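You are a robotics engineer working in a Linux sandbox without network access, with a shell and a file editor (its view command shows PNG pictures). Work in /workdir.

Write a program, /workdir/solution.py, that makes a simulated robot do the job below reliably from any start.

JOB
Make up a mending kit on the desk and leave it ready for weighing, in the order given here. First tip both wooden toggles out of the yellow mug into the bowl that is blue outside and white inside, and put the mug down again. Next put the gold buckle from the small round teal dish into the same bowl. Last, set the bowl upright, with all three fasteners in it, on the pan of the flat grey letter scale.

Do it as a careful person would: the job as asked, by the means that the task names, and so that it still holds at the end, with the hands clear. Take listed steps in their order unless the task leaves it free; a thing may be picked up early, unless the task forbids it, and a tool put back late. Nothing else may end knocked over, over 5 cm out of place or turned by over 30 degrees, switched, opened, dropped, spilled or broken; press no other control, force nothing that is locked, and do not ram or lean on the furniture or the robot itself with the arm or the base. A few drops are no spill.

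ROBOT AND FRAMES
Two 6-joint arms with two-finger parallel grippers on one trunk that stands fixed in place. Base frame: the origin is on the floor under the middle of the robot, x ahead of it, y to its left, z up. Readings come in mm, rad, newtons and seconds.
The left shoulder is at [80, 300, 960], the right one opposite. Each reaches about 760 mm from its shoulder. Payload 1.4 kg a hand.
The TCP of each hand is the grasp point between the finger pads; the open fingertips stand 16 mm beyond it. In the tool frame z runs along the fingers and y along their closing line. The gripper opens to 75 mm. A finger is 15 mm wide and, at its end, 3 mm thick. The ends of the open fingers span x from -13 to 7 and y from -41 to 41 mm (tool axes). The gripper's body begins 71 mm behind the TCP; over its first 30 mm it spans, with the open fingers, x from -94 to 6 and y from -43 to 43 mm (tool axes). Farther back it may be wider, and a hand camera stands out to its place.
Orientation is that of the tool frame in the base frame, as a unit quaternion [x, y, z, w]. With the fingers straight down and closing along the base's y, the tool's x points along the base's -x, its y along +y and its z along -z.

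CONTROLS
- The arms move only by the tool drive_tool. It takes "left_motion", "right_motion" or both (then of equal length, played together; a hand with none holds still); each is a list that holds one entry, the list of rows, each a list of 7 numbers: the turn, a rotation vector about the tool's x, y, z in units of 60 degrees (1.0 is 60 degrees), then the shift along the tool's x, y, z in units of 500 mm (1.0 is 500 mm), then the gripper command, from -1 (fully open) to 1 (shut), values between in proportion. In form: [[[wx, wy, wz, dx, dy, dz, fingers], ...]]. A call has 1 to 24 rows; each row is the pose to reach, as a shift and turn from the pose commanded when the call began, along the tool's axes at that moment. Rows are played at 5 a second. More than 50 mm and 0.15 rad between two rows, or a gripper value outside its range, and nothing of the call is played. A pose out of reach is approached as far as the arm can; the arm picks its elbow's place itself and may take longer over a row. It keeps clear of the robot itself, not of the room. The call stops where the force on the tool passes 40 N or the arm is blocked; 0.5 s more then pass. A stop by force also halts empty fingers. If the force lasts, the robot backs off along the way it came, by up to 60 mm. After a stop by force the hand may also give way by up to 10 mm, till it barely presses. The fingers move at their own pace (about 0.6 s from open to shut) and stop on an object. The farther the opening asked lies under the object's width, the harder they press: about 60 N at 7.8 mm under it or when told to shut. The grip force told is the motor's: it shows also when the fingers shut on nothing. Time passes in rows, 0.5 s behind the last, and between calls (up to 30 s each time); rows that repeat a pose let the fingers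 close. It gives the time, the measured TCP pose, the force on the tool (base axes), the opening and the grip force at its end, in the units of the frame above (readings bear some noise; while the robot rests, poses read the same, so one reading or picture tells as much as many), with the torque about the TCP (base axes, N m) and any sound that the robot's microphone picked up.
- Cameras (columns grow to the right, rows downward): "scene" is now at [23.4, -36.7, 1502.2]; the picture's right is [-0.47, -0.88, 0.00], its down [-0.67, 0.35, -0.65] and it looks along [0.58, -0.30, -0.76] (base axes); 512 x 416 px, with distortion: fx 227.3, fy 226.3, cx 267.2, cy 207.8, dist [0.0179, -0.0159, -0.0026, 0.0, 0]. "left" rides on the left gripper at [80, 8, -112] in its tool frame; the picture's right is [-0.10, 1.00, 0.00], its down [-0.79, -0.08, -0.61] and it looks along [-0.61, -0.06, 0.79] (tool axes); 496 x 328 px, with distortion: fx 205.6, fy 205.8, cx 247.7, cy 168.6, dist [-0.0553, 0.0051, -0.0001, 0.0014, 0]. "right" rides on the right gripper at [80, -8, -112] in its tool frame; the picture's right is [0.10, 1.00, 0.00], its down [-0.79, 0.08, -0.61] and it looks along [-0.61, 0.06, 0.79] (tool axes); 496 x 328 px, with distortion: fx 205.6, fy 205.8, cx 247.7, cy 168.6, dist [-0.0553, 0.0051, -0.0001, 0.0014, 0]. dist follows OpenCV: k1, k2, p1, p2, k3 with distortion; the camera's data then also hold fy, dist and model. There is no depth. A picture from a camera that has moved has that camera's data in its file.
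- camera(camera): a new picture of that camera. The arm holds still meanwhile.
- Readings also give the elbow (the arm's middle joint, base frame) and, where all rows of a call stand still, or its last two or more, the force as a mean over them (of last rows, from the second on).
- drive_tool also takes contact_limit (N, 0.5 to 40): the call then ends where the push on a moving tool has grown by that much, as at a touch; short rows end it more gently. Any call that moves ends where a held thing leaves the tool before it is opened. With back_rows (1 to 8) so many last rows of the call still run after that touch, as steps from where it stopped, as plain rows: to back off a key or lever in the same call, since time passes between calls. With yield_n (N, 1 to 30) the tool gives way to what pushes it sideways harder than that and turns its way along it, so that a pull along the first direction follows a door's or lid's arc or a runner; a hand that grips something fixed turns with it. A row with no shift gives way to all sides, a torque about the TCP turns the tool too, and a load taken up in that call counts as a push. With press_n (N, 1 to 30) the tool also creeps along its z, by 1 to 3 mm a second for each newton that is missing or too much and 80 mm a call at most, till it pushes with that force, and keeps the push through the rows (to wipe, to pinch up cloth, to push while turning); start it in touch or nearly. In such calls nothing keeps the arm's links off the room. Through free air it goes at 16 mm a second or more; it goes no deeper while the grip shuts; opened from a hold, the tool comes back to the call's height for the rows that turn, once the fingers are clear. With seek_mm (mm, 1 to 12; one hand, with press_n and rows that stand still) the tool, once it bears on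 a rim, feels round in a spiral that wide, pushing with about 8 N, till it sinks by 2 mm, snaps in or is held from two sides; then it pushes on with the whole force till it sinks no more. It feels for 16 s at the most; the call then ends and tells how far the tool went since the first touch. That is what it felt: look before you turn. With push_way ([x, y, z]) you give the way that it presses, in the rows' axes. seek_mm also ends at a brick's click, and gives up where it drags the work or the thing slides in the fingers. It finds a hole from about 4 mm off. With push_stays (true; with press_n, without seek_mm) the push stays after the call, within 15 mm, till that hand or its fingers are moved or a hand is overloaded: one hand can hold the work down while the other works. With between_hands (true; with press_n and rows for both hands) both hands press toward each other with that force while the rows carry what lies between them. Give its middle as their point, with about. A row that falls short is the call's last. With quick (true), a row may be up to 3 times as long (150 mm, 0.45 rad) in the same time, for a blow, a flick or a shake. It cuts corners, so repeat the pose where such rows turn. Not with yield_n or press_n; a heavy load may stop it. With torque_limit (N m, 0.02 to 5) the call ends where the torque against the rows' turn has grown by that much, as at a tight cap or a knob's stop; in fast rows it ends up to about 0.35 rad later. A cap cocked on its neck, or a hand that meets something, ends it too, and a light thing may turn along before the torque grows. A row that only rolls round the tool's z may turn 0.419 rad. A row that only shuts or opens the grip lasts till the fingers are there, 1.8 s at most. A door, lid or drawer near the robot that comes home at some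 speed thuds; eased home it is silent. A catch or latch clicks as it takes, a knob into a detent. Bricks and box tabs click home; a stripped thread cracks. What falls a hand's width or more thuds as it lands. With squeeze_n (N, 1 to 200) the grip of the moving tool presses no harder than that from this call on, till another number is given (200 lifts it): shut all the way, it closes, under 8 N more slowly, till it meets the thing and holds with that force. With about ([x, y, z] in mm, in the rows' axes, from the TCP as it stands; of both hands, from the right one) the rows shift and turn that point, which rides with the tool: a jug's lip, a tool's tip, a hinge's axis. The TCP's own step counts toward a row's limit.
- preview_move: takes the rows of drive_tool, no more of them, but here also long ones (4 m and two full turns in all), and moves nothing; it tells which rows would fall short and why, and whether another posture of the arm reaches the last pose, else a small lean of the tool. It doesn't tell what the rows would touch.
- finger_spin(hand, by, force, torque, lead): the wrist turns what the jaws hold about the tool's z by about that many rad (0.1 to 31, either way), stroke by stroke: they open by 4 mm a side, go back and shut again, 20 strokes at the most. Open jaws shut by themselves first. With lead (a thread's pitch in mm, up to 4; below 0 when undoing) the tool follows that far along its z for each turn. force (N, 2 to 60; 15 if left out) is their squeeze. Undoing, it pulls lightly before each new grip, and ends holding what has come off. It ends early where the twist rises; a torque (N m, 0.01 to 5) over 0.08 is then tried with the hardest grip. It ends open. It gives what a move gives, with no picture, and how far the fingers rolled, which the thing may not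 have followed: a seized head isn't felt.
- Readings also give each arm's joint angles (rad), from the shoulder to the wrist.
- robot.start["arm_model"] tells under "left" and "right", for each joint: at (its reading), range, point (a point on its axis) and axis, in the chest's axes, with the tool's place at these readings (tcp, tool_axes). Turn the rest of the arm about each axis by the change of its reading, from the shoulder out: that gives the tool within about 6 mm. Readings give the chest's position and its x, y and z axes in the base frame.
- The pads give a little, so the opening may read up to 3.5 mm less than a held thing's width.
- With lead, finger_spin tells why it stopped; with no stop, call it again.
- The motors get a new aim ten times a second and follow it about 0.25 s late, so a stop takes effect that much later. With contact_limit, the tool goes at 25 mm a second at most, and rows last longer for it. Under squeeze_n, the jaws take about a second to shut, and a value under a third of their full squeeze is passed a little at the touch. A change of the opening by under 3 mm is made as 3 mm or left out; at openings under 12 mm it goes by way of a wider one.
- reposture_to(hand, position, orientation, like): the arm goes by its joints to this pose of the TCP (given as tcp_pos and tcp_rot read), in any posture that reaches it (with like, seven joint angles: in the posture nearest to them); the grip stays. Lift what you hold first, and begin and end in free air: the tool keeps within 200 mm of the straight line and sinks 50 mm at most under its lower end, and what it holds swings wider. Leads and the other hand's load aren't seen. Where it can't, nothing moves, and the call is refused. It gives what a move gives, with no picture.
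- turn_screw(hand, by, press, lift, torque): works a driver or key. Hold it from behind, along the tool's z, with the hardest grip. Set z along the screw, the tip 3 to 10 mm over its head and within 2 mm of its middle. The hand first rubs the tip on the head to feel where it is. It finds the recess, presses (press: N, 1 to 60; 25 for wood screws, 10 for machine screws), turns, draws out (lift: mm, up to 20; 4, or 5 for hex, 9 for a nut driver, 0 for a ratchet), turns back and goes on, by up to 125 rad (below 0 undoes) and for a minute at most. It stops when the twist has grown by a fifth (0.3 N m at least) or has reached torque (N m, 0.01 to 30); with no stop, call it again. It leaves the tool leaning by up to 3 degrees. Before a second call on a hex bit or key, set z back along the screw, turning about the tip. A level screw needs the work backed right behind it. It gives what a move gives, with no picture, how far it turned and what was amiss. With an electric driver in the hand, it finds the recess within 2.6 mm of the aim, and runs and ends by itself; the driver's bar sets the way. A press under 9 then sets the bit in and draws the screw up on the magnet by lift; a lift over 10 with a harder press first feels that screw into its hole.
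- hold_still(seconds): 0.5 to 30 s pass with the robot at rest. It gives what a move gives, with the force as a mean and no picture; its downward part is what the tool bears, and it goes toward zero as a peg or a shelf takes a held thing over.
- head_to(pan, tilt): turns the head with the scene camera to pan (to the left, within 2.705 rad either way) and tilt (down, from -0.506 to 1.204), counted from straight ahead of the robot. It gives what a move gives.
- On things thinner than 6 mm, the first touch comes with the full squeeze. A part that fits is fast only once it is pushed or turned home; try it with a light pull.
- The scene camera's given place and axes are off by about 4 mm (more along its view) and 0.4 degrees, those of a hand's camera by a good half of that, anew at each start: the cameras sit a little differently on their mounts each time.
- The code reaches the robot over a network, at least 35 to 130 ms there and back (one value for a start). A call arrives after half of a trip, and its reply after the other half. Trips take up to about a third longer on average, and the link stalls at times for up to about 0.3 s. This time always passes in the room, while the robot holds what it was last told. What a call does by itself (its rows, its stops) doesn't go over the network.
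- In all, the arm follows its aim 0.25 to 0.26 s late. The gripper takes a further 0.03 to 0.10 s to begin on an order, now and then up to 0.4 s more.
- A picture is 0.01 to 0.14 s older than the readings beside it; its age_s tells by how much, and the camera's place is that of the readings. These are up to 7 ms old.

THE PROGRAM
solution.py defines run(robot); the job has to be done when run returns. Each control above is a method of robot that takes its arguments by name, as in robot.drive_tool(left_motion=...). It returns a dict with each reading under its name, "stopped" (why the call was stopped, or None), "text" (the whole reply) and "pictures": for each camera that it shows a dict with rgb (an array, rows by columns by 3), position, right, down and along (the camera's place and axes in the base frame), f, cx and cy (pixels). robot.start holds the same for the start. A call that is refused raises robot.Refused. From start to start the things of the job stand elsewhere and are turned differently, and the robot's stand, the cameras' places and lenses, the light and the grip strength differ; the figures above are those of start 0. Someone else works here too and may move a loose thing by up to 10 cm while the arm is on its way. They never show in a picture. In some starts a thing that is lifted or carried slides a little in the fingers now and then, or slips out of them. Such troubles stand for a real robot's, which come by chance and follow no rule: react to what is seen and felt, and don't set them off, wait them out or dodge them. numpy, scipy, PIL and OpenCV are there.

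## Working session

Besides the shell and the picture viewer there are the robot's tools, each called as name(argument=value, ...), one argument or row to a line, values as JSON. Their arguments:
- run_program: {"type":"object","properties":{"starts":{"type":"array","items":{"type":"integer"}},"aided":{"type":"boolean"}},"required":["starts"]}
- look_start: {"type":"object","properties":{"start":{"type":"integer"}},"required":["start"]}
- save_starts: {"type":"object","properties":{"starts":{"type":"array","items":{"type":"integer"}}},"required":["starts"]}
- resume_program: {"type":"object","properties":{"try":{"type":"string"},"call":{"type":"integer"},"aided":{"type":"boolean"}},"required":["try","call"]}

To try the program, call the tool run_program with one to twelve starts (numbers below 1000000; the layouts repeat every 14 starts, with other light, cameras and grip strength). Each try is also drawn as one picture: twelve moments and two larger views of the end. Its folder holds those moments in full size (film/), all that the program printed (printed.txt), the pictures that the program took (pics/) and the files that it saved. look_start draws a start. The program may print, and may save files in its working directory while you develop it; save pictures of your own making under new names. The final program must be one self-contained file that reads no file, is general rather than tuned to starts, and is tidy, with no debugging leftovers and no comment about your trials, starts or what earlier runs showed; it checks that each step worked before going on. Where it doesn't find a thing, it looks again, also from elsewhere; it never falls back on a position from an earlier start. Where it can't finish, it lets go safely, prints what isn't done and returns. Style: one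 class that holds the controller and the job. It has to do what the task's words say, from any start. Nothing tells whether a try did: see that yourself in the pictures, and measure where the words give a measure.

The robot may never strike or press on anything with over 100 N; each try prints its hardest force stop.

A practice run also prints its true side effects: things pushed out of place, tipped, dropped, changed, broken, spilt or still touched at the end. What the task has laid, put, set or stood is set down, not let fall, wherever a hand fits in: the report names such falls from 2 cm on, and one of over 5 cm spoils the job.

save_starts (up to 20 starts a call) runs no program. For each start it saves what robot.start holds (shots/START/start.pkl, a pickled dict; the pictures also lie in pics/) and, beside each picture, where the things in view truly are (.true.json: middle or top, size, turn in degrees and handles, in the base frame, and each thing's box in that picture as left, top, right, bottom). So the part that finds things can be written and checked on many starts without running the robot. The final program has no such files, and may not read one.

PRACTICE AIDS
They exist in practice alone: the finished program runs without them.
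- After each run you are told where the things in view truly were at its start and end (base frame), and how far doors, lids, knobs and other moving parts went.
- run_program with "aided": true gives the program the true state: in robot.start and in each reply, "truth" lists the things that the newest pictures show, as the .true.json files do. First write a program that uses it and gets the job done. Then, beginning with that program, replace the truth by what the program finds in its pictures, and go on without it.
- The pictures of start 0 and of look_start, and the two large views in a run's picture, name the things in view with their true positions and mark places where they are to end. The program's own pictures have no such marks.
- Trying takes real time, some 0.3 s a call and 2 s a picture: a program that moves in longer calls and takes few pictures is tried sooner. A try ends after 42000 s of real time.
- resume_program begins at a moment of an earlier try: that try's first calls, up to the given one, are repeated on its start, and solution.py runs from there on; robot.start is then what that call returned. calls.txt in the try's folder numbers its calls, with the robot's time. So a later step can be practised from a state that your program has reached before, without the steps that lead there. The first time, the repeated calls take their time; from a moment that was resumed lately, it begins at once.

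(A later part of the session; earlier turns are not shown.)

```bash
cd /workdir && cat src/a_head.py src/b_motion.py
```

```text
"""Make up a mending kit: toggles and buckle into the bowl, the bowl onto the scale.

Lengths are in mm and angles in rad. Poses are 4 x 4 matrices in the base frame. The frame of
a thing has its origin under the thing's middle and z upward; the mug's x points to its handle.
"""
import contextlib
import re

import cv2
import numpy as np
from scipy.optimize import minimize
from scipy.spatial.transform import Rotation

rad = np.radians
HANDS = ('left', 'right')

# The arms. Joints are counted as on the right arm, the wrist's swing from its middle.
ARM_BASE = {'left': np.array([60., 300., 960.]), 'right': np.array([60., -300., 960.])}
JOINT_AXES = (2, 1, 1, 1, 0, 2)
LINKS = np.array([[20., 0, 0], [0, 0, 264], [-60, 0, 245], [0, 0, 74], [0, 0, 0],
                  [43.9, 0, 166.2]])
JOINT_LOW = np.array([-2.5, -1.535, 0.42, -1.535, -1.535, -2.059])
JOINT_HIGH = np.array([2.5, 2.059, 3.054, 1.535, 1.535, 2.059])
STIFFNESS = np.array([80e3, 80e3, 80e3, 10e3, 10e3, 10e3])      # N mm per rad
FRICTION_PLAY = rad([0.18, 0.5, 0.4, 0.45, 0.25, 0.3])
OFFSET_SPREAD = rad([1.3, 1.1, 1.3, 2.5, 2.2, 3.5])             # of true against read angles
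ROW_LIMITS = (48., 0.145)                                       # shift and turn of one row
FULL_OPENING, WORK_OPENING, SHUT = 75., 46., 1.5
FINGER_TIP = 16.
HAND_CAMERA = np.array([80., 0., -112.])
HAND_BALLS = np.array([(x, y, -86, 16) for x in (-9, -44, -79) for y in (-38, 0, 38)]
                      + [(-44, 0, -125, 36), (-44, 0, -166, 42), (80, 0, -112, 26),
                         (40, 0, -108, 14)], float)              # x, y, z, radius in tool axes
FINGER_BALLS = np.array([(-3., 4, 9, 7), (-3, 6, -15, 9), (-27, 6, -17, 9), (-3, 10, -45, 10),
                         (-52, 10, -41, 10), (-82, 10, -58, 10)])       # y counted from the pad
PLATE_FRONT, PLATE_TOP = 165., 835.                             # the plate that bears the arms
BASE_RADIUS, BASE_TOP = 60., 1010.

# The things.
DESK = 760.
LITTER = 20.                                        # room for small things that lie about
RIMS = {'mug': (37.8, 95.), 'bowl': (74., 68.), 'dish': (54., 22.)}     # radius, height
WALLS = {'mug': np.array([(36.3, 1), (38, 14), (39, 35), (39.3, 94)]),
         'bowl': np.array([(33, 0), (37, 7), (49.6, 18), (57.3, 26), (64.3, 36), (70, 48),
                           (75, 67.5)])}
INNER_COLOURS = {'mug': 'plain', 'bowl': 'plain', 'dish': 'teal'}
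OUTER_COLOURS = {'mug': 'yellow', 'bowl': 'navy'}
MUG_RADIUS, MUG_HEIGHT = 39., 95.
YAWS = rad(np.arange(0, 360, 2))                    # the ways that the mug's handle may point
HANDLE = np.array([(40., 70), (52, 80), (63, 74), (71, 55), (66, 35), (54, 20), (40, 14)])
BOWL_FLOOR, DISH_FLOOR, DISH_FLOOR_RADIUS = 7., 4., 39.
BUCKLE_SIZE = (32., 24.)
PINCH_ROOM = 8.                                     # between the buckle and each open finger
TOGGLE_AREA, BUCKLE_AREA = 260., 300.               # as they show from above, in square mm
SCALE_SIZE, SCALE_HEIGHT, PAN_SHIFT = (220., 170.), 18., 18.
DISPLAY_SIZE, DISPLAY_SHIFT, DISPLAY_TINT = (22., 56.), 86., 0.11
WEIGHTS = {'mug': (3.2, 45.), 'bowl': (3., 30.), 'buckle': (0., 2.)}    # N, height of its centre
LIFT = 25.                                          # of a thing, to try the hold
LAST_TILT = rad(132)                                # of the mug over the bowl
LAYING = ((108, 0, 104), (64, 0, 102), (20, 8, 62), (0, 12, 22))    # out, ahead, up from the bowl
HOLD_SPREAD = (8, 3, 8, 0.1, 0.25, 0.1)             # of a held thing's shift and turn in the tool
WIDEST_GRIPS = {'mug': 30., 'bowl': 20., 'buckle': 42.}
IMPOSSIBLE = 100.                                   # the cost of a plan that cannot be followed

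# Where the estimate keeps the error of each camera and the place of each round thing.
SLOTS = {'scene': np.arange(0, 6), 'left': np.arange(6, 12), 'right': np.arange(12, 18),
         'mug': np.arange(18, 20), 'bowl': np.arange(20, 22), 'dish': np.arange(22, 24)}


def turn(axis, angle):
    """Poses that turn about the x, y or z axis (0, 1, 2), one for each angle."""
    angle = np.asarray(angle, float)
    result = np.tile(np.eye(4), angle.shape + (1, 1))
    i, j = (axis + 1) % 3, (axis + 2) % 3
    result[..., i, i] = result[..., j, j] = np.cos(angle)
    result[..., j, i] = np.sin(angle)
    result[..., i, j] = -np.sin(angle)
    return result


def shift(x, y, z):
    """Poses that shift by x, y and z."""
    offset = np.stack(np.broadcast_arrays(x, y, z), -1)
    result = np.tile(np.eye(4), offset.shape[:-1] + (1, 1))
    result[..., :3, 3] = offset
    return result


def pose_from(rotation, position):
    result = shift(*position)
    result[:3, :3] = rotation.as_matrix()
    return result


def nudged(error):
    """The pose of a small shift and turn, given as six numbers."""
    return pose_from(Rotation.from_rotvec(error[3:]), error[:3])


def rotation_vector(pose):
    return Rotation.from_matrix(pose[:3, :3]).as_rotvec()


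def straight_line(start, goal, longest, widest):
    """Poses that lead from a start to a goal, in steps of a longest shift and a widest turn."""
    change = np.linalg.solve(start, goal)
    whole = np.r_[change[:3, 3], rotation_vector(change)]
    count = int(max(np.linalg.norm(whole[:3]) / longest, np.linalg.norm(whole[3:]) / widest)) + 1
    return [start @ nudged(whole * (i + 1) / count) for i in range(count)]


def fingers_down(bearing, lean):
    """The tool pointing down, leaning forward along a bearing, its camera behind it."""
    return turn(2, bearing) @ turn(1, np.pi - np.asarray(lean))


def way_in(tools, back=50, height=15):
    """For each grasp, the pose from which the tool goes into it, and the grasp itself."""
    return np.stack([shift(0, 0, height) @ tools @ shift(0, 0, -back), tools], -3)


def way_down(tools, height):
    return np.stack([shift(0, 0, height) @ tools, tools], -3)


def cheapest(costs, choices):
    best = np.argmin(costs)
    return costs[best], choices[best]


def other_than(hand):
    return HANDS[hand == 'left']


def carried(pose, points):
    """Points given in a pose's frame, in the base frame."""
    return points @ np.swapaxes(pose[..., :3, :3], -1, -2) + pose[..., None, :3, 3]


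def ring(radius, height, count=24):
    angle = np.linspace(0, 2 * np.pi, count, endpoint=False)
    return np.stack([radius * np.cos(angle), radius * np.sin(angle), np.full(count, height)], 1)


def combinations(*choices):
    return [grid.ravel() for grid in np.meshgrid(*choices, indexing='ij')]


def bearing_of(vector):
    return np.arctan2(vector[..., 1], vector[..., 0])


def elevation(vector):
    return np.arctan2(vector[2], np.hypot(*vector[:2]))


def wrapped(angle):
    return (angle + np.pi) % (2 * np.pi) - np.pi


def ramp(value, zero, one):
    return np.clip((value - zero) / (one - zero), 0, 1)


def corner_distance(beside, above):
    """Distance from a solid, given how far points lie beside it and above it."""
    return (np.hypot(np.maximum(beside, 0), np.maximum(above, 0))
            + np.minimum(np.maximum(beside, above), 0))


def arm_frames(hand, joints):
    """The frames of the six joints and of the tool."""
    frames, frame = [], shift(*ARM_BASE[hand])
    for i, axis in enumerate(JOINT_AXES):
        frames.append(frame @ turn(axis, joints[..., i]))
        frame = frames[-1] @ shift(*LINKS[i])
    return frames + [frame]


def tool_at(hand, joints):
    return arm_frames(hand, joints)[-1]


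def joints_for(hand, tool):
    """Joint angles for tool poses; beyond its reach the elbow comes out under its limit."""
    x_axis, y_axis, z_axis = (tool[..., :3, i] for i in range(3))
    wrist = tool[..., :3, 3] - tool[..., :3, :3] @ LINKS[5] - ARM_BASE[hand]
    base = np.arctan2(wrist[..., 1], wrist[..., 0])
    cos, sin = np.cos(base), np.sin(base)
    swing = np.arcsin(np.clip(z_axis[..., 0] * sin - z_axis[..., 1] * cos, -1, 1))
    pitch = np.arctan2(z_axis[..., 0] * cos + z_axis[..., 1] * sin, z_axis[..., 2])
    out = np.hypot(wrist[..., 0], wrist[..., 1]) - LINKS[0, 0] - LINKS[3, 2] * np.sin(pitch)
    up = wrist[..., 2] - LINKS[3, 2] * np.cos(pitch)
    upper, fore = np.linalg.norm(LINKS[1:3], axis=1)
    bend = np.arccos(np.clip((out ** 2 + up ** 2 - upper ** 2 - fore ** 2) / (2 * upper * fore),
                             -1, 1))
    shoulder = np.arctan2(out, up) - np.arctan2(fore * np.sin(bend), upper + fore * np.cos(bend))
    elbow = bend - np.arctan2(LINKS[2, 0], LINKS[2, 2])
    swing_axis = np.stack([np.cos(pitch) * cos, np.cos(pitch) * sin, -np.sin(pitch)], -1)
    roll = np.arctan2(-(swing_axis * y_axis).sum(-1), (swing_axis * x_axis).sum(-1))
    return np.stack([base, shoulder, elbow, wrapped(pitch - shoulder - elbow), swing, roll], -1)


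def twist(hand, tools):
    """How far the wrist is swung and rolled at the end of each row of tool poses."""
    return np.linalg.norm(joints_for(hand, tools[:, -1])[:, 4:], axis=1)


def outline(name):
    """Points on the outside of a thing, in its own frame."""
    if name == 'mug':
        rings = [ring(MUG_RADIUS, z, 16) for z in np.linspace(0, MUG_HEIGHT, 4)]
        return np.vstack(rings + [np.insert(HANDLE[1:-1] + (5, 0), 1, 0, axis=1)])
    if name == 'bowl':
        return np.vstack([ring(radius, z, 20) for radius, z in WALLS[name]])
    return ring(np.hypot(*BUCKLE_SIZE) / 2, 0, 8)


def wall_line(name, eye):
    """A closed line round the part of a vessel's outer wall that shows from a point."""
    radii, heights = WALLS[name].T
    run, end = (np.arange(18) + 0.5) / 9 - 1, np.ones(18)
    z = np.interp(np.r_[-end, run, end, -run], (-1, 1), heights[[0, -1]])
    radius, flare = (np.interp(z, heights, part) for part in (radii, np.gradient(radii, heights)))
    half = np.arccos(np.clip((radius + flare * (eye[2] - z)) / np.hypot(*eye[:2]), -0.9, 0.9))
    angle = bearing_of(eye) + half * np.r_[run, end, -run, -end]
    return np.stack([radius * np.cos(angle), radius * np.sin(angle), z], 1)


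def lines_of(name, eye):
    """The closed lines that a round thing shows from a point in its frame, by their colours."""
    radius, height = RIMS[name]
    slope, lines = elevation(eye - (0, 0, height)), {}
    if slope > rad(7 if name == 'bowl' else 11):
        lines[INNER_COLOURS[name]] = ring(radius, height, 72)
    if name in WALLS and slope < rad(55 if name == 'mug' else 14) and np.linalg.norm(eye) < 450:
        lines[OUTER_COLOURS[name]] = wall_line(name, eye)
    return lines


def handle_grasp(lean):
    """The tool with its pads on the sides of the mug's handle, leaning toward the mug."""
    return shift(66, 0, 61) @ fingers_down(np.pi, lean)


def rim_grasp(side, lean):
    """The tool with its pads on the mug's wall, leaning along it to one side (1 or -1)."""
    return shift(37.5, 0, 81) @ fingers_down(side * np.pi / 2, lean)


def bowl_grasp(side, lean):
    """The tool with its pads flat on the bowl's wall, leaning along it to one side (1 or -1)."""
    return (shift(69.5, -7 * side, 52) @ turn(1, rad(15) - 0.09 * lean)
            @ fingers_down(side * np.pi / 2, lean))


def tipping_poses(mug, bowl, bearing, lip, rise, last, lag):
    """The mug, first upright and low on its own side of the bowl, tilts toward a bearing. Its lip,
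    at an angle from the handle, goes over the bowl's rim and sinks with the wall just above that
    rim. To give the hand room, its yaw may lag at first and it may rise at last."""
    tilts = last * np.interp(np.arange(25), (0, 12, 24), (0.001, 0.62, 1))
    early, side = ramp(tilts, rad(66), 0), wrapped(bearing_of((bowl - mug)[:, 3]) - bearing)
    way = MUG_RADIUS + 25 + RIMS['bowl'][0] * early
    height = (np.clip(RIMS['bowl'][1] + 16 + 50 / np.tan(tilts), 60, MUG_HEIGHT + LIFT)
              + np.maximum(rise - 90 * (last - tilts), 0))
    yaw = lag * wrapped(bearing_of(mug[:, 0]) + lip - bearing) - side
    return (shift(*bowl[:3, 3]) @ turn(2, bearing + early * side) @ shift(-way, 0, height)
            @ turn(2, early * yaw) @ shift(MUG_RADIUS, 0, 0) @ turn(1, tilts)
            @ shift(-MUG_RADIUS, 0, -MUG_HEIGHT) @ turn(2, -lip))


def fallen_pose(x, y, bearing, tilt, side):
    """The mug with its middle over a place, tilted toward a bearing. It rests on the desk, and
    so does its handle, on one side (1 or -1)."""
    tilt = np.clip(tilt, rad(45), rad(90))
    roll = side * (np.arccos(min((MUG_RADIUS + 38 / np.tan(tilt)) / 75, 1)) + rad(6))
    height = MUG_RADIUS * np.sin(tilt) + MUG_HEIGHT / 2 * np.cos(tilt)
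    return (shift(x, y, DESK + height) @ turn(2, bearing) @ turn(1, tilt) @ turn(2, roll)
            @ shift(0, 0, -MUG_HEIGHT / 2))


def upright(pose):
    return pose[2, 2] > np.cos(rad(25))


def project(view, camera, points):
    """Pixels of points in a picture taken from a camera pose; far off where there are none."""
    local = (np.asarray(points, float) - camera[:3, 3]) @ camera[:3, :3]
    depth = np.maximum(local[..., 2], 1.)
    x, y = local[..., 0] / depth, local[..., 1] / depth
    k1, k2, p1, p2, k3 = view.get('dist', np.zeros(5))
    r2 = np.minimum(x * x + y * y, 3.)
    gain = 1 + r2 * (k1 + r2 * (k2 + r2 * k3))
    x, y = (x * gain + 2 * p1 * x * y + p2 * (r2 + 2 * x * x) * (r2 < 3),
            y * gain + 2 * p2 * x * y + p1 * (r2 + 2 * y * y) * (r2 < 3))
    pixels = np.stack([view['cx'] + view['f'] * x, view['cy'] + view.get('fy', view['f']) * y], -1)
    return np.clip(pixels, -5000, 5000)


def sample(image, pixels):
    """An image's values at a two-dimensional array of pixels; zero outside of it."""
    return cv2.remap(image, pixels.astype(np.float32), None, cv2.INTER_LINEAR)


def paint(image, pixels, value):
    """Fill the convex hull of some pixels."""
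    hull = cv2.convexHull(np.round(pixels * 16).astype(np.int32))
    cv2.fillConvexPoly(image, hull, value, shift=4)


def colour_layers(rgb):
    """How much each pixel belongs to each colour, with the cast judged from the wood in view."""
    smooth = cv2.GaussianBlur(rgb.astype(np.float32), (0, 0), 0.7)
    red, blue = (np.log((smooth[..., i] + 6) / (smooth[..., 1] + 6)) for i in (0, 2))
    wood = (red > 0.25) & (red < 0.75) & (blue < -0.3) & (blue > -0.9)
    if wood.mean() > 0.05:
        red -= np.clip(np.median(red[wood]) - 0.43, -0.1, 0.1)
        blue -= np.clip(np.median(blue[wood]) + 0.54, -0.12, 0.12)
    return {
        'smooth': smooth,
        'light': np.log(smooth[..., 1] + 6),
        'red': red,
        'blue': blue,
        'plain': (ramp(red, 0.28, 0.17) * ramp(red, -0.22, -0.12)
                  * ramp(blue, -0.62, -0.42) * ramp(blue, 0.2, 0.08)),
        'yellow': (ramp(-blue - 1.3 * red, 0.15, 0.4) * ramp(red, -0.05, 0.05)
                   * ramp(blue, -0.45, -0.6)),
        'teal': ramp(red, -0.08, -0.22) * ramp(blue, -0.45, -0.3) * ramp(blue, 0.3, 0.15),
        'navy': ramp(blue, -0.25, 0.1),
        'wood': ramp(red, 0.17, 0.28) * ramp(-blue - 1.3 * red, 0.5, 0.25),
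        'gold': np.clip(-blue - np.maximum(1.3 * red, -0.7 * red), -0.5, 1.),
    }


def stencil(half, step, angle=0.):
    """Coordinates of a square grid, along and across a direction."""
    count = int(np.ceil(half / step))
    x, y = np.mgrid[-count:count + 1, -count:count + 1] * float(step)
    return x * np.cos(angle) + y * np.sin(angle), y * np.cos(angle) - x * np.sin(angle)


def beyond(size, along, across):
    """How far points lie outside of a rectangle round the origin."""
    return np.maximum(np.abs(along) - size[0] / 2, np.abs(across) - size[1] / 2)


def share(layer, free, shape, doubt=0.12):
    """At each place, the mean of a layer under a shape; lower where little of that is seen."""
    kernel = (shape / shape.sum()).astype(np.float32)
    total, seen = (cv2.filter2D(image, -1, kernel, borderType=cv2.BORDER_CONSTANT)
                   for image in (layer * free, free))
    return total / (seen + doubt) * (1 + doubt)


def peak(score):
    return np.unravel_index(np.argmax(score), score.shape)


class MendingKit:
    """The controller and the job. A step that goes wrong raises RuntimeError and is redone."""

    def __init__(self, robot):
        self.robot = robot
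        self.reading = robot.start
        spread = np.concatenate([[4, 4, 6], [0.007] * 3, OFFSET_SPREAD, OFFSET_SPREAD, [1e3] * 6])
        self.estimate = np.zeros(len(spread))
        self.covariance = np.diag(spread ** 2)
        self.things = {}                # poses of the things as last seen or set down
        self.mug_place = None           # where the mug was last seen standing
        self.handled = set()            # things that a hand has gripped
        self.held = dict.fromkeys(HANDS)        # name of a held thing and its pose in the tool
        self.buckle_in_dish = shift(0, 0, DISH_FLOOR)       # None while it lies elsewhere
        self.handle_signs = np.zeros(len(YAWS))     # what speaks for each of YAWS
        self.sent = {hand: self.read_tool(hand) for hand in HANDS}
        self.aim = {hand: self.read_joints(hand) for hand in HANDS}
        self.home = dict(self.aim)
        self.opening = {hand: min(self.width(hand), FULL_OPENING) for hand in HANDS}
        self.play = {hand: np.zeros(6) for hand in HANDS}
        self.trim = {hand: np.zeros(6) for hand in HANDS}
        self.looked_from = dict(self.aim)
        self.at_work = set()            # hands that have left their first place
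        self.mishaps = dict.fromkeys(HANDS, 0)      # how often a hand has failed in this step

    # ------------------------------------------------------------------ readings and motion

    def read_tool(self, hand):
        return pose_from(Rotation.from_quat(self.reading[hand + '_tcp_rot']),
                         self.reading[hand + '_tcp_pos'])

    def read_joints(self, hand):
        return joints_for(hand, self.read_tool(hand))

    def width(self, hand):
        return self.reading[hand + '_gripper_width']

    def offsets(self, hand):
        return self.estimate[SLOTS[hand]]

    def joints(self, hand):
        """The true joint angles, as far as the pictures have told them."""
        return self.read_joints(hand) + self.offsets(hand)

    def tool(self, hand):
        return tool_at(hand, self.joints(hand))

    def sag(self, hand, joints, load):
        """How far the joints give way under a held thing."""
        if load is None:
            return np.zeros_like(joints)
        weight, height = WEIGHTS[load[0]]
        *frames, tool = arm_frames(hand, joints)
        centre = (tool @ load[1] @ shift(0, 0, height))[..., :3, 3]
        torques = [(np.cross(centre - frame[..., :3, 3], (0, 0, -weight))
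                    * frame[..., :3, axis]).sum(-1) for frame, axis in zip(frames, JOINT_AXES)]
        return np.stack(torques, -1) / STIFFNESS

    def drive(self, hand, poses):
        fingers = 1 - 2 * self.opening[hand] / FULL_OPENING
        rows = [[*map(float, rotation_vector(step) / rad(60)), *map(float, step[:3, 3] / 500),
                 float(fingers)] for step in np.linalg.solve(self.sent[hand], poses)]
        self.reading = self.robot.drive_tool(**{hand + '_motion': [rows]})
        self.sent[hand] = poses[-1]

    def send(self, hand, commands):
        """Play commanded joint angles as rows, one each and more where they lie far apart.
        From a row that falls short, the arm goes back to the row before."""
        poses, low = [self.sent[hand]], JOINT_LOW - (0, 0, 0.08, 0, 0, 0)
        for goal in tool_at(hand, np.clip(commands, low, JOINT_HIGH)):
            poses += straight_line(poses[-1], goal, *ROW_LIMITS)
        for batch in np.array_split(np.array(poses[1:]), (len(poses) + 18) // 20):
            way = [self.sent[hand], *batch]
            self.drive(hand, batch)
            short = re.search(r'out of reach.*?row (\d+).*', self.reading['text'])
            trouble = self.reading['stopped'] or short and short[0]
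            if trouble:
                self.take_up_stop(hand)
                if not self.reading['stopped']:
                    back = straight_line(self.sent[hand], way[int(short[1]) - 1], *ROW_LIMITS)
                    self.drive(hand, np.array(back[:3]))
                    self.take_up_stop(hand)
                raise RuntimeError(f'the {hand} arm stopped: {trouble}')

    def take_up_stop(self, hand):
        """Go on from where the arm has come to rest. A stop makes that the commanded pose; at
        the end of its reach, the arm still hangs under the command by its load."""
        load = None if self.reading['stopped'] else self.held[hand]
        self.aim[hand] = self.read_joints(hand)
        self.play[hand], self.trim[hand] = np.zeros(6), np.zeros(6)
        self.sent[hand] = tool_at(hand, self.aim[hand] - self.sag(hand, self.aim[hand], load))

    def anchor(self, hand):
        """Command the present pose outright, so that further rows count from a known one."""
        pose = self.sent[hand]
        with contextlib.suppress(self.robot.Refused):
            self.reading = self.robot.reposture_to(
                hand=hand, position=pose[:3, 3].tolist(),
                orientation=Rotation.from_matrix(pose[:3, :3]).as_quat().tolist(),
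                like=list(map(float, self.reading[hand + '_joint angles'])))

    def follow(self, hand, path, pause=1):
        """Go through true joint angles, commanding ahead of the friction and the load."""
        path = np.vstack([path] + [path[-1]] * pause)
        sags = self.sag(hand, path, self.held[hand])
        commands = []
        for joints, sag in zip(path - self.offsets(hand), sags):
            change = joints - self.aim[hand]
            self.play[hand] = np.clip(self.play[hand] + change / 2, -FRICTION_PLAY, FRICTION_PLAY)
            self.trim[hand] = self.trim[hand] * np.exp(-np.abs(change) / 0.3)
            self.aim[hand] = joints
            commands.append(joints - sag + self.play[hand] + self.trim[hand])
        self.send(hand, np.array(commands))

    def aimed_tool(self, hand):
        return tool_at(hand, self.aim[hand] + self.offsets(hand))

    def slide(self, hand, *goals, step=15., pause=1):
        """Move the tool along straight lines, by so many mm a row."""
        poses = [self.aimed_tool(hand)]
        for goal in goals:
            poses += straight_line(poses[-1], goal, step, step / 300)
        self.follow(hand, joints_for(hand, np.array(poses[1:])), pause)

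    def lag(self, hand):
        """Where the tool is, counted from where it is aimed."""
        return (self.tool(hand) - self.aimed_tool(hand))[:3, 3]

    def settle(self, hand, tolerance=2.5):
        """Work off what is left between the aim and the readings: first the play that friction
        gives a joint, then, once the joint is free to follow, the rest."""
        for _ in range(4):
            if np.linalg.norm(self.lag(hand)) < tolerance:
                return
            left_over = self.aim[hand] - self.read_joints(hand)
            play = np.clip(self.play[hand] + 4 * left_over, -FRICTION_PLAY, FRICTION_PLAY)
            following = np.abs(play - self.play[hand]) < 0.4 * FRICTION_PLAY
            self.trim[hand] = np.clip(self.trim[hand] + 0.8 * left_over * following, -0.04, 0.04)
            self.play[hand] = play
            self.follow(hand, [self.aim[hand] + self.offsets(hand)])

    def touch_down(self, hand):
        """Go down till the fingertips bear on something, as the tool's lag tells."""
        for _ in range(5):
            missing = 11 - self.lag(hand)[2]
            if missing < 2:
                return
            self.slide(hand, shift(0, 0, -min(missing, 9)) @ self.aimed_tool(hand), step=4)
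        raise RuntimeError(f'the {hand} hand feels nothing under its fingers')

    def fingers(self, hand, opening, pause=3):
        """Open or shut the gripper where it is."""
        self.opening[hand] = opening
        self.send(hand, np.tile(joints_for(hand, self.sent[hand]), (pause, 1)))
```

run_program(
  starts=[210,211,212,213,215,216],
  aided=true,
)

```text
start 210: the program ran to its end; ended at 208 s after 128 calls; force stops 0; side effects: none; picture: runs/038_start210/film.png
truly, at the start (base frame, mm): mug middle [564.0, -308.0, 807.0], turned -142.0 degrees; cereal bowl middle [438.0, -146.0, 794.0], turned -140.0 degrees; belt buckle middle [329.0, 16.0, 766.0], turned -142.0 degrees; letter scale pan top [691.0, -102.0, 778.0], turned -142.0 degrees; stitch selector middle [394.0, 281.0, 965.0], turned to 0.0 degrees (shut 0.0, open 70.0); winder spindle middle [450.0, 330.0, 1033.0], turned to 0.0 degrees (shut 0.0, open 360.0); sewing speed dial middle [394.0, 281.0, 875.0], turned to 0.0 degrees (shut 0.0, open 70.0); handwheel middle [495.0, 273.0, 975.0], turned to -0.0 degrees (shut 0.0, open 360.0); sewing machine middle [366.0, 436.0, 926.0], turned -52.0 degrees; thread spool middle [369.0, 240.0, 787.0], turned -99.0 degrees; sewing machine switch middle [403.0, 248.0, 795.0], turned to -0.0 degrees (shut 0.0, open 20.0); empty bobbin middle [315.0, 299.0, 766.0], turned -142.0 degrees; trinket dish middle [329.0, 16.0, 771.0], turned -142.0 degrees; spares drawer middle [521.0, 584.0, 1225.0], slid to 0.0 (shut 0.0, open 126.0); button tray middle [666.0, 412.0, 1215.0], turned -52.0 degrees; sewing machine cord middle [654.0, 388.0, 775.0]
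truly, at the end (base frame, mm): mug middle [627.0, -279.0, 807.0], turned -135.0 degrees; cereal bowl middle [693.0, -109.0, 812.0], turned -177.0 degrees; wooden toggle middle [694.0, -106.0, 791.0], turned 80.0 degrees; wooden toggle middle [713.0, -88.0, 795.0], turned 143.0 degrees; belt buckle middle [711.0, -113.0, 788.0], turned 79.0 degrees; letter scale pan top [691.0, -102.0, 778.0], turned -142.0 degrees; stitch selector middle [394.0, 281.0, 965.0], turned to 0.0 degrees (shut 0.0, open 70.0); sewing speed dial middle [394.0, 281.0, 875.0], turned to 0.0 degrees (shut 0.0, open 70.0); handwheel middle [495.0, 273.0, 975.0], turned to -0.0 degrees (shut 0.0, open 360.0); sewing machine middle [366.0, 436.0, 926.0], turned -52.0 degrees; thread spool middle [369.0, 240.0, 787.0], turned -99.0 degrees; sewing machine switch middle [403.0, 248.0, 795.0], turned to -0.0 degrees (shut 0.0, open 20.0); empty bobbin middle [315.0, 299.0, 766.0], turned -142.0 degrees; trinket dish middle [331.0, 17.0, 771.0], turned -142.0 degrees
truly, parts that move: stitch selector turns from 0 (shut) to 70 (open) degrees: 0 at the start, 0 to 0 on the way, 0 at the end; winder spindle turns from 0 (shut) to 360 (open) degrees: 0 at the start, 0 to 0 on the way, 0 at the end; sewing speed dial turns from 0 (shut) to 70 (open) degrees: 0 at the start, 0 to 0 on the way, 0 at the end; handwheel turns from 0 (shut) to 360 (open) degrees: -0 at the start, -0 to -0 on the way, -0 at the end; sewing machine switch turns from 0 (shut) to 20 (open) degrees: -0 at the start, -0 to -0 on the way, -0 at the end; spares drawer slides from 0 (shut) to 126 (open) mm: 0 at the start, 0 to 0 on the way, 0 at the end; letter scale tare button slides from 0 (shut) to 2 (open) mm: -0 at the start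, -0 to -0 on the way, -0 at the end; charger contact 1 slides from 0 (shut) to 4 (open) mm: -0 at the start, -0 to -0 on the way, -0 at the end
Trouble: the right arm stopped: stopped in row 5 (right hand): the held thing left the tool; the commanded pose is now the measured one
The mending kit stands on the scale.

start 211: the program ran to its end; ended at 154 s after 95 calls; force stops 0; side effects: none; picture: runs/038_start211/film.png
truly, at the start (base frame, mm): mug middle [600.0, -203.0, 807.0], turned -138.0 degrees; cereal bowl middle [460.0, -95.0, 794.0], turned 116.0 degrees; belt buckle middle [345.0, 105.0, 766.0], turned -138.0 degrees; letter scale pan top [714.0, 11.0, 778.0], turned -138.0 degrees; thread spool middle [369.0, 330.0, 787.0], turned -95.0 degrees; sewing machine switch middle [403.0, 340.0, 795.0], turned to -0.0 degrees (shut 0.0, open 20.0); sewing speed dial middle [391.0, 373.0, 875.0], turned to 0.0 degrees (shut 0.0, open 70.0); stitch selector middle [391.0, 373.0, 965.0], turned to 0.0 degrees (shut 0.0, open 70.0); trinket dish middle [345.0, 105.0, 771.0], turned -138.0 degrees; handwheel middle [493.0, 372.0, 975.0], turned to -0.0 degrees (shut 0.0, open 360.0); empty bobbin middle [312.0, 386.0, 766.0], turned -138.0 degrees; sewing machine middle [354.0, 525.0, 926.0], turned -48.0 degrees; letter scale tare button middle [603.0, 51.0, 779.0], slid to -0.0 (shut 0.0, open 2.0); stapler middle [742.0, 277.0, 776.0], turned -128.0 degrees; stapler arm middle [741.0, 276.0, 801.0], turned to -0.0 degrees (shut 0.0, open 9.0); letter scale middle [702.0, 24.0, 769.0], turned -138.0 degrees
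truly, at the end (base frame, mm): mug middle [604.0, -200.0, 807.0], turned -139.0 degrees; cereal bowl middle [715.0, 11.0, 812.0], turned 167.0 degrees; letter scale pan top [714.0, 11.0, 778.0], turned -138.0 degrees; trinket dish middle [345.0, 102.0, 771.0], turned -138.0 degrees; thread spool middle [369.0, 330.0, 787.0], turned -95.0 degrees; sewing speed dial middle [391.0, 373.0, 875.0], turned to 0.0 degrees (shut 0.0, open 70.0); stitch selector middle [391.0, 373.0, 965.0], turned to 0.0 degrees (shut 0.0, open 70.0); empty bobbin middle [312.0, 386.0, 766.0], turned -138.0 degrees; letter scale tare button middle [603.0, 51.0, 779.0], slid to -0.0 (shut 0.0, open 2.0); sewing machine middle [354.0, 525.0, 926.0], turned -48.0 degrees; letter scale middle [702.0, 24.0, 769.0], turned -138.0 degrees; stapler middle [742.0, 277.0, 776.0], turned -128.0 degrees; stapler arm middle [741.0, 276.0, 801.0], turned to -0.0 degrees (shut 0.0, open 9.0); sewing machine cord middle [644.0, 497.0, 775.0]; wound bobbin middle [218.0, 584.0, 822.0], turned -138.0 degrees; sewing start key middle [218.0, 585.0, 950.0], slid to -0.0 (shut 0.0, open 3.0)
truly, parts that move: sewing machine switch turns from 0 (shut) to 20 (open) degrees: -0 at the start, -0 to -0 on the way, -0 at the end; sewing speed dial turns from 0 (shut) to 70 (open) degrees: 0 at the start, 0 to 0 on the way, 0 at the end; stitch selector turns from 0 (shut) to 70 (open) degrees: 0 at the start, 0 to 0 on the way, 0 at the end; handwheel turns from 0 (shut) to 360 (open) degrees: -0 at the start, -0 to -0 on the way, -0 at the end; letter scale tare button slides from 0 (shut) to 2 (open) mm: -0 at the start, -0 to -0 on the way, -0 at the end; stapler arm turns from 0 (shut) to 9 (open) degrees: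 -0 at the start, -0 to -0 on the way, -0 at the end; charger contact 1 slides from 0 (shut) to 4 (open) mm: -0 at the start, -0 to -0 on the way, -0 at the end; charger contact 2 slides from 0 (shut) to 4 (open) mm: -0 at the start, -0 to -0 on the way, -0 at the end
The mending kit stands on the scale.

start 212: the program ran to its end; ended at 160 s after 101 calls; force stops 0; side effects: none; picture: runs/038_start212/film.png
truly, at the start (base frame, mm): mug middle [581.0, -204.0, 807.0], turned -140.0 degrees; cereal bowl middle [411.0, -40.0, 794.0], turned -62.0 degrees; belt buckle middle [338.0, 114.0, 766.0], turned -140.0 degrees; letter scale pan top [703.0, 5.0, 778.0], turned -140.0 degrees; thread spool middle [372.0, 338.0, 787.0], turned -97.0 degrees; sewing machine switch middle [406.0, 347.0, 795.0], turned to -0.0 degrees (shut 0.0, open 20.0); stitch selector middle [396.0, 380.0, 965.0], turned to 0.0 degrees (shut 0.0, open 70.0); empty bobbin middle [317.0, 396.0, 766.0], turned -140.0 degrees; trinket dish middle [338.0, 114.0, 771.0], turned -140.0 degrees; handwheel middle [498.0, 375.0, 975.0], turned to -0.0 degrees (shut 0.0, open 360.0); sewing machine middle [365.0, 534.0, 926.0], turned -50.0 degrees; letter scale tare button middle [595.0, 49.0, 779.0], slid to -0.0 (shut 0.0, open 2.0); stapler middle [743.0, 270.0, 776.0], turned -130.0 degrees; stapler arm middle [742.0, 268.0, 801.0], turned to -0.0 degrees (shut 0.0, open 9.0); letter scale middle [692.0, 18.0, 769.0], turned -140.0 degrees
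truly, at the end (base frame, mm): mug middle [585.0, -203.0, 807.0], turned -138.0 degrees; cereal bowl middle [701.0, 3.0, 812.0], turned -73.0 degrees; wooden toggle middle [700.0, -11.0, 791.0], turned -155.0 degrees; wooden toggle middle [686.0, 16.0, 791.0], turned -133.0 degrees; belt buckle middle [710.0, -9.0, 799.0], turned 104.0 degrees; letter scale pan top [703.0, 5.0, 778.0], turned -140.0 degrees; thread spool middle [372.0, 338.0, 787.0], turned -97.0 degrees; sewing speed dial middle [396.0, 380.0, 875.0], turned to 0.0 degrees (shut 0.0, open 70.0); sewing machine switch middle [406.0, 347.0, 795.0], turned to -0.0 degrees (shut 0.0, open 20.0); stitch selector middle [396.0, 380.0, 965.0], turned to 0.0 degrees (shut 0.0, open 70.0); empty bobbin middle [317.0, 396.0, 766.0], turned -140.0 degrees; trinket dish middle [335.0, 115.0, 771.0], turned -138.0 degrees; sewing machine middle [365.0, 534.0, 926.0], turned -50.0 degrees; winder spindle middle [452.0, 430.0, 1033.0], turned to 0.0 degrees (shut 0.0, open 360.0); letter scale tare button middle [595.0, 49.0, 779.0], slid to -0.0 (shut 0.0, open 2.0); letter scale middle [692.0, 18.0, 769.0], turned -140.0 degrees
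truly, parts that move: sewing machine switch turns from 0 (shut) to 20 (open) degrees: -0 at the start, -0 to -0 on the way, -0 at the end; stitch selector turns from 0 (shut) to 70 (open) degrees: 0 at the start, 0 to 0 on the way, 0 at the end; handwheel turns from 0 (shut) to 360 (open) degrees: -0 at the start, -0 to -0 on the way, -0 at the end; letter scale tare button slides from 0 (shut) to 2 (open) mm: -0 at the start, -0 to -0 on the way, -0 at the end; stapler arm turns from 0 (shut) to 9 (open) degrees: -0 at the start, -0 to -0 on the way, -0 at the end; charger contact 1 slides from 0 (shut) to 4 (open) mm: -0 at the start, -0 to -0 on the way, -0 at the end; charger contact 2 slides from 0 (shut) to 4 (open) mm: -0 at the start, -0 to -0 on the way, -0 at the end; sewing speed dial turns from 0 (shut) to 70 (open) degrees: 0 at the start, 0 to 0 on the way, 0 at the end
Trouble: the left arm stopped: out of reach, approached as far as the arm can: row 1 (row 1: the arm can't take that pose from this posture; short by 0.0 mm and 0.052 rad)
The mending kit stands on the scale.

start 213: the program ran to its end; ended at 161 s after 90 calls; force stops 0; side effects: none; picture: runs/038_start213/film.png
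truly, at the start (base frame, mm): mug middle [542.0, -210.0, 807.0], turned -177.0 degrees; cereal bowl middle [505.0, -16.0, 794.0], turned 137.0 degrees; belt buckle middle [536.0, 190.0, 766.0], turned -177.0 degrees; letter scale pan top [765.0, -115.0, 778.0], turned -177.0 degrees; trinket dish middle [536.0, 190.0, 771.0], turned -177.0 degrees; thread spool middle [697.0, 350.0, 787.0], turned -134.0 degrees; sewing machine switch middle [730.0, 337.0, 795.0], turned to -0.0 degrees (shut 0.0, open 20.0); sewing speed dial middle [741.0, 369.0, 875.0], turned to 0.0 degrees (shut 0.0, open 70.0); stitch selector middle [741.0, 369.0, 965.0], turned to 0.0 degrees (shut 0.0, open 70.0); ink pad middle [582.0, -589.0, 766.0], turned -87.0 degrees; rubber stamp middle [662.0, -584.0, 794.0], turned -87.0 degrees; flat battery middle [754.0, -453.0, 766.0], turned -173.0 degrees; battery charger middle [784.0, -357.0, 776.0], turned -87.0 degrees; flat battery middle [756.0, -481.0, 766.0], turned 178.0 degrees; charger contact 1 middle [811.0, -322.0, 790.0], slid to -0.0 (shut 0.0, open 4.0); charger contact 2 middle [813.0, -344.0, 790.0], slid to -0.0 (shut 0.0, open 4.0)
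truly, at the end (base frame, mm): mug middle [545.0, -214.0, 807.0], turned -173.0 degrees; cereal bowl middle [758.0, -122.0, 812.0], turned 96.0 degrees; wooden toggle middle [743.0, -130.0, 791.0], turned 73.0 degrees; wooden toggle middle [771.0, -118.0, 791.0], turned 144.0 degrees; belt buckle middle [764.0, -137.0, 794.0], turned -16.0 degrees; letter scale pan top [765.0, -115.0, 778.0], turned -177.0 degrees; trinket dish middle [536.0, 190.0, 771.0], turned -177.0 degrees; thread spool middle [697.0, 350.0, 787.0], turned -134.0 degrees; sewing machine switch middle [730.0, 337.0, 795.0], turned to -0.0 degrees (shut 0.0, open 20.0); empty bobbin middle [687.0, 429.0, 766.0], turned -177.0 degrees; sewing speed dial middle [741.0, 369.0, 875.0], turned to 0.0 degrees (shut 0.0, open 70.0); stitch selector middle [741.0, 369.0, 965.0], turned to 0.0 degrees (shut 0.0, open 70.0); ink pad middle [582.0, -589.0, 766.0], turned -87.0 degrees; letter scale middle [764.0, -97.0, 769.0], turned -177.0 degrees; battery charger middle [784.0, -357.0, 776.0], turned -87.0 degrees; rubber stamp middle [662.0, -584.0, 794.0], turned -87.0 degrees
truly, parts that move: sewing machine switch turns from 0 (shut) to 20 (open) degrees: -0 at the start, -0 to -0 on the way, -0 at the end; sewing speed dial turns from 0 (shut) to 70 (open) degrees: 0 at the start, 0 to 0 on the way, 0 at the end; stitch selector turns from 0 (shut) to 70 (open) degrees: 0 at the start, 0 to 0 on the way, 0 at the end; charger contact 1 slides from 0 (shut) to 4 (open) mm: -0 at the start, -0 to -0 on the way, -0 at the end; charger contact 2 slides from 0 (shut) to 4 (open) mm: -0 at the start, -0 to -0 on the way, -0 at the end; letter scale tare button slides from 0 (shut) to 2 (open) mm: -0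 at the start, -0 to -0 on the way, -0 at the end; handwheel turns from 0 (shut) to 360 (open) degrees: -0 at the start, -0 to -0 on the way, -0 at the end; charger contact 3 slides from 0 (shut) to 4 (open) mm: -0 at the start, -0 to -0 on the way, -0 at the end
The mending kit stands on the scale.

start 215: the program ran to its end; ended at 191 s after 120 calls; force stops 0; side effects: none; picture: runs/038_start215/film.png
truly, at the start (base frame, mm): mug middle [622.0, -290.0, 807.0], turned -140.0 degrees; cereal bowl middle [472.0, -142.0, 794.0], turned -95.0 degrees; belt buckle middle [379.0, 28.0, 766.0], turned -140.0 degrees; letter scale pan top [744.0, -81.0, 778.0], turned -140.0 degrees; sewing speed dial middle [436.0, 294.0, 875.0], turned to 0.0 degrees (shut 0.0, open 70.0); empty bobbin middle [357.0, 310.0, 766.0], turned -140.0 degrees; thread spool middle [412.0, 252.0, 787.0], turned -97.0 degrees; stitch selector middle [436.0, 294.0, 965.0], turned to 0.0 degrees (shut 0.0, open 70.0); sewing machine switch middle [446.0, 261.0, 795.0], turned to -0.0 degrees (shut 0.0, open 20.0); sewing machine middle [405.0, 448.0, 926.0], turned -50.0 degrees; trinket dish middle [379.0, 28.0, 771.0], turned -140.0 degrees; handwheel middle [538.0, 289.0, 975.0], turned to -0.0 degrees (shut 0.0, open 360.0); winder spindle middle [491.0, 344.0, 1033.0], turned to 0.0 degrees (shut 0.0, open 360.0); letter scale middle [732.0, -67.0, 769.0], turned -140.0 degrees; sewing machine cord middle [694.0, 408.0, 775.0]
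truly, at the end (base frame, mm): mug middle [625.0, -289.0, 807.0], turned -134.0 degrees; cereal bowl middle [745.0, -84.0, 812.0], turned -108.0 degrees; wooden toggle middle [726.0, -81.0, 791.0], turned 79.0 degrees; wooden toggle middle [755.0, -70.0, 791.0], turned 0.0 degrees; belt buckle middle [746.0, -98.0, 788.0], turned 103.0 degrees; letter scale pan top [744.0, -81.0, 778.0], turned -140.0 degrees; thread spool middle [412.0, 252.0, 787.0], turned -97.0 degrees; trinket dish middle [379.0, 26.0, 771.0], turned -140.0 degrees; sewing machine middle [405.0, 448.0, 926.0], turned -50.0 degrees; handwheel middle [538.0, 289.0, 975.0], turned to -0.0 degrees (shut 0.0, open 360.0); winder spindle middle [491.0, 344.0, 1033.0], turned to 0.0 degrees (shut 0.0, open 360.0); letter scale tare button middle [635.0, -37.0, 779.0], slid to -0.0 (shut 0.0, open 2.0); letter scale middle [732.0, -67.0, 769.0], turned -140.0 degrees
truly, parts that move: sewing speed dial turns from 0 (shut) to 70 (open) degrees: 0 at the start, 0 to 0 on the way, 0 at the end; stitch selector turns from 0 (shut) to 70 (open) degrees: 0 at the start, 0 to 0 on the way, 0 at the end; sewing machine switch turns from 0 (shut) to 20 (open) degrees: -0 at the start, -0 to -0 on the way, -0 at the end; handwheel turns from 0 (shut) to 360 (open) degrees: -0 at the start, -0 to -0 on the way, -0 at the end; winder spindle turns from 0 (shut) to 360 (open) degrees: 0 at the start, 0 to 0 on the way, 0 at the end; letter scale tare button slides from 0 (shut) to 2 (open) mm: -0 at the start, -0 to -0 on the way, -0 at the end; charger contact 1 slides from 0 (shut) to 4 (open) mm: -0 at the start, -0 to -0 on the way, -0 at the end; needle bar slides from 0 (shut) to 22 (open) mm: 0.3 at the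 start, 0.3 to 0.3 on the way, 0.3 at the end
Trouble: the right arm stopped: out of reach, approached as far as the arm can: row 4 (row 4: the arm would meet the other arm; short by 10.0 mm and 0.0 rad)
The mending kit stands on the scale.

start 216: the program ran to its end; ended at 159 s after 92 calls; force stops 0; side effects: none; picture: runs/038_start216/film.png
truly, at the start (base frame, mm): mug middle [507.0, -137.0, 807.0], turned 179.0 degrees; cereal bowl middle [488.0, 23.0, 794.0], turned -25.0 degrees; belt buckle middle [533.0, 262.0, 766.0], turned 179.0 degrees; letter scale pan top [736.0, -60.0, 778.0], turned 179.0 degrees; trinket dish middle [533.0, 262.0, 771.0], turned 179.0 degrees; ink pad middle [516.0, -518.0, 766.0], turned -91.0 degrees; rubber stamp middle [596.0, -519.0, 794.0], turned -91.0 degrees; flat battery middle [699.0, -397.0, 766.0], turned -178.0 degrees; thread spool middle [706.0, 408.0, 787.0], turned -139.0 degrees; flat battery middle [698.0, -425.0, 766.0], turned 174.0 degrees; battery charger middle [736.0, -302.0, 776.0], turned -91.0 degrees; sewing machine switch middle [738.0, 393.0, 795.0], turned to -0.0 degrees (shut 0.0, open 20.0); sewing speed dial middle [752.0, 424.0, 875.0], turned to 0.0 degrees (shut 0.0, open 70.0); charger contact 3 middle [765.0, -314.0, 790.0], slid to -0.0 (shut 0.0, open 4.0); charger contact 2 middle [766.0, -292.0, 790.0], slid to -0.0 (shut 0.0, open 4.0); charger contact 4 middle [765.0, -336.0, 790.0], slid to -0.0 (shut 0.0, open 4.0)
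truly, at the end (base frame, mm): mug middle [510.0, -136.0, 807.0], turned 175.0 degrees; cereal bowl middle [730.0, -61.0, 812.0], turned -59.0 degrees; wooden toggle middle [732.0, -67.0, 791.0], turned 78.0 degrees; wooden toggle middle [748.0, -63.0, 791.0], turned 84.0 degrees; belt buckle middle [738.0, -79.0, 799.0], turned -155.0 degrees; letter scale pan top [736.0, -60.0, 778.0], turned 179.0 degrees; trinket dish middle [536.0, 263.0, 771.0], turned 178.0 degrees; ink pad middle [516.0, -518.0, 766.0], turned -91.0 degrees; rubber stamp middle [596.0, -519.0, 794.0], turned -91.0 degrees; thread spool middle [706.0, 408.0, 787.0], turned -139.0 degrees; battery charger middle [736.0, -302.0, 776.0], turned -91.0 degrees; sewing machine switch middle [738.0, 393.0, 795.0], turned to -0.0 degrees (shut 0.0, open 20.0); sewing speed dial middle [752.0, 424.0, 875.0], turned to 0.0 degrees (shut 0.0, open 70.0); empty bobbin middle [703.0, 488.0, 766.0], turned 179.0 degrees; stitch selector middle [752.0, 424.0, 965.0], turned to 0.0 degrees (shut 0.0, open 70.0); letter scale middle [737.0, -42.0, 769.0], turned 179.0 degrees
truly, parts that move: sewing machine switch turns from 0 (shut) to 20 (open) degrees: -0 at the start, -0 to -0 on the way, -0 at the end; sewing speed dial turns from 0 (shut) to 70 (open) degrees: 0 at the start, 0 to 0 on the way, 0 at the end; charger contact 3 slides from 0 (shut) to 4 (open) mm: -0 at the start, -0 to -0 on the way, -0 at the end; charger contact 2 slides from 0 (shut) to 4 (open) mm: -0 at the start, -0 to -0 on the way, -0 at the end; charger contact 4 slides from 0 (shut) to 4 (open) mm: -0 at the start, -0 to -0 on the way, -0 at the end; stitch selector turns from 0 (shut) to 70 (open) degrees: 0 at the start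, 0 to 0 on the way, 0 at the end; letter scale tare button slides from 0 (shut) to 2 (open) mm: -0 at the start, -0 to -0 on the way, -0 at the end; charger contact 1 slides from 0 (shut) to 4 (open) mm: -0 at the start, -0 to -0 on the way, -0 at the end
The mending kit stands on the scale.
```

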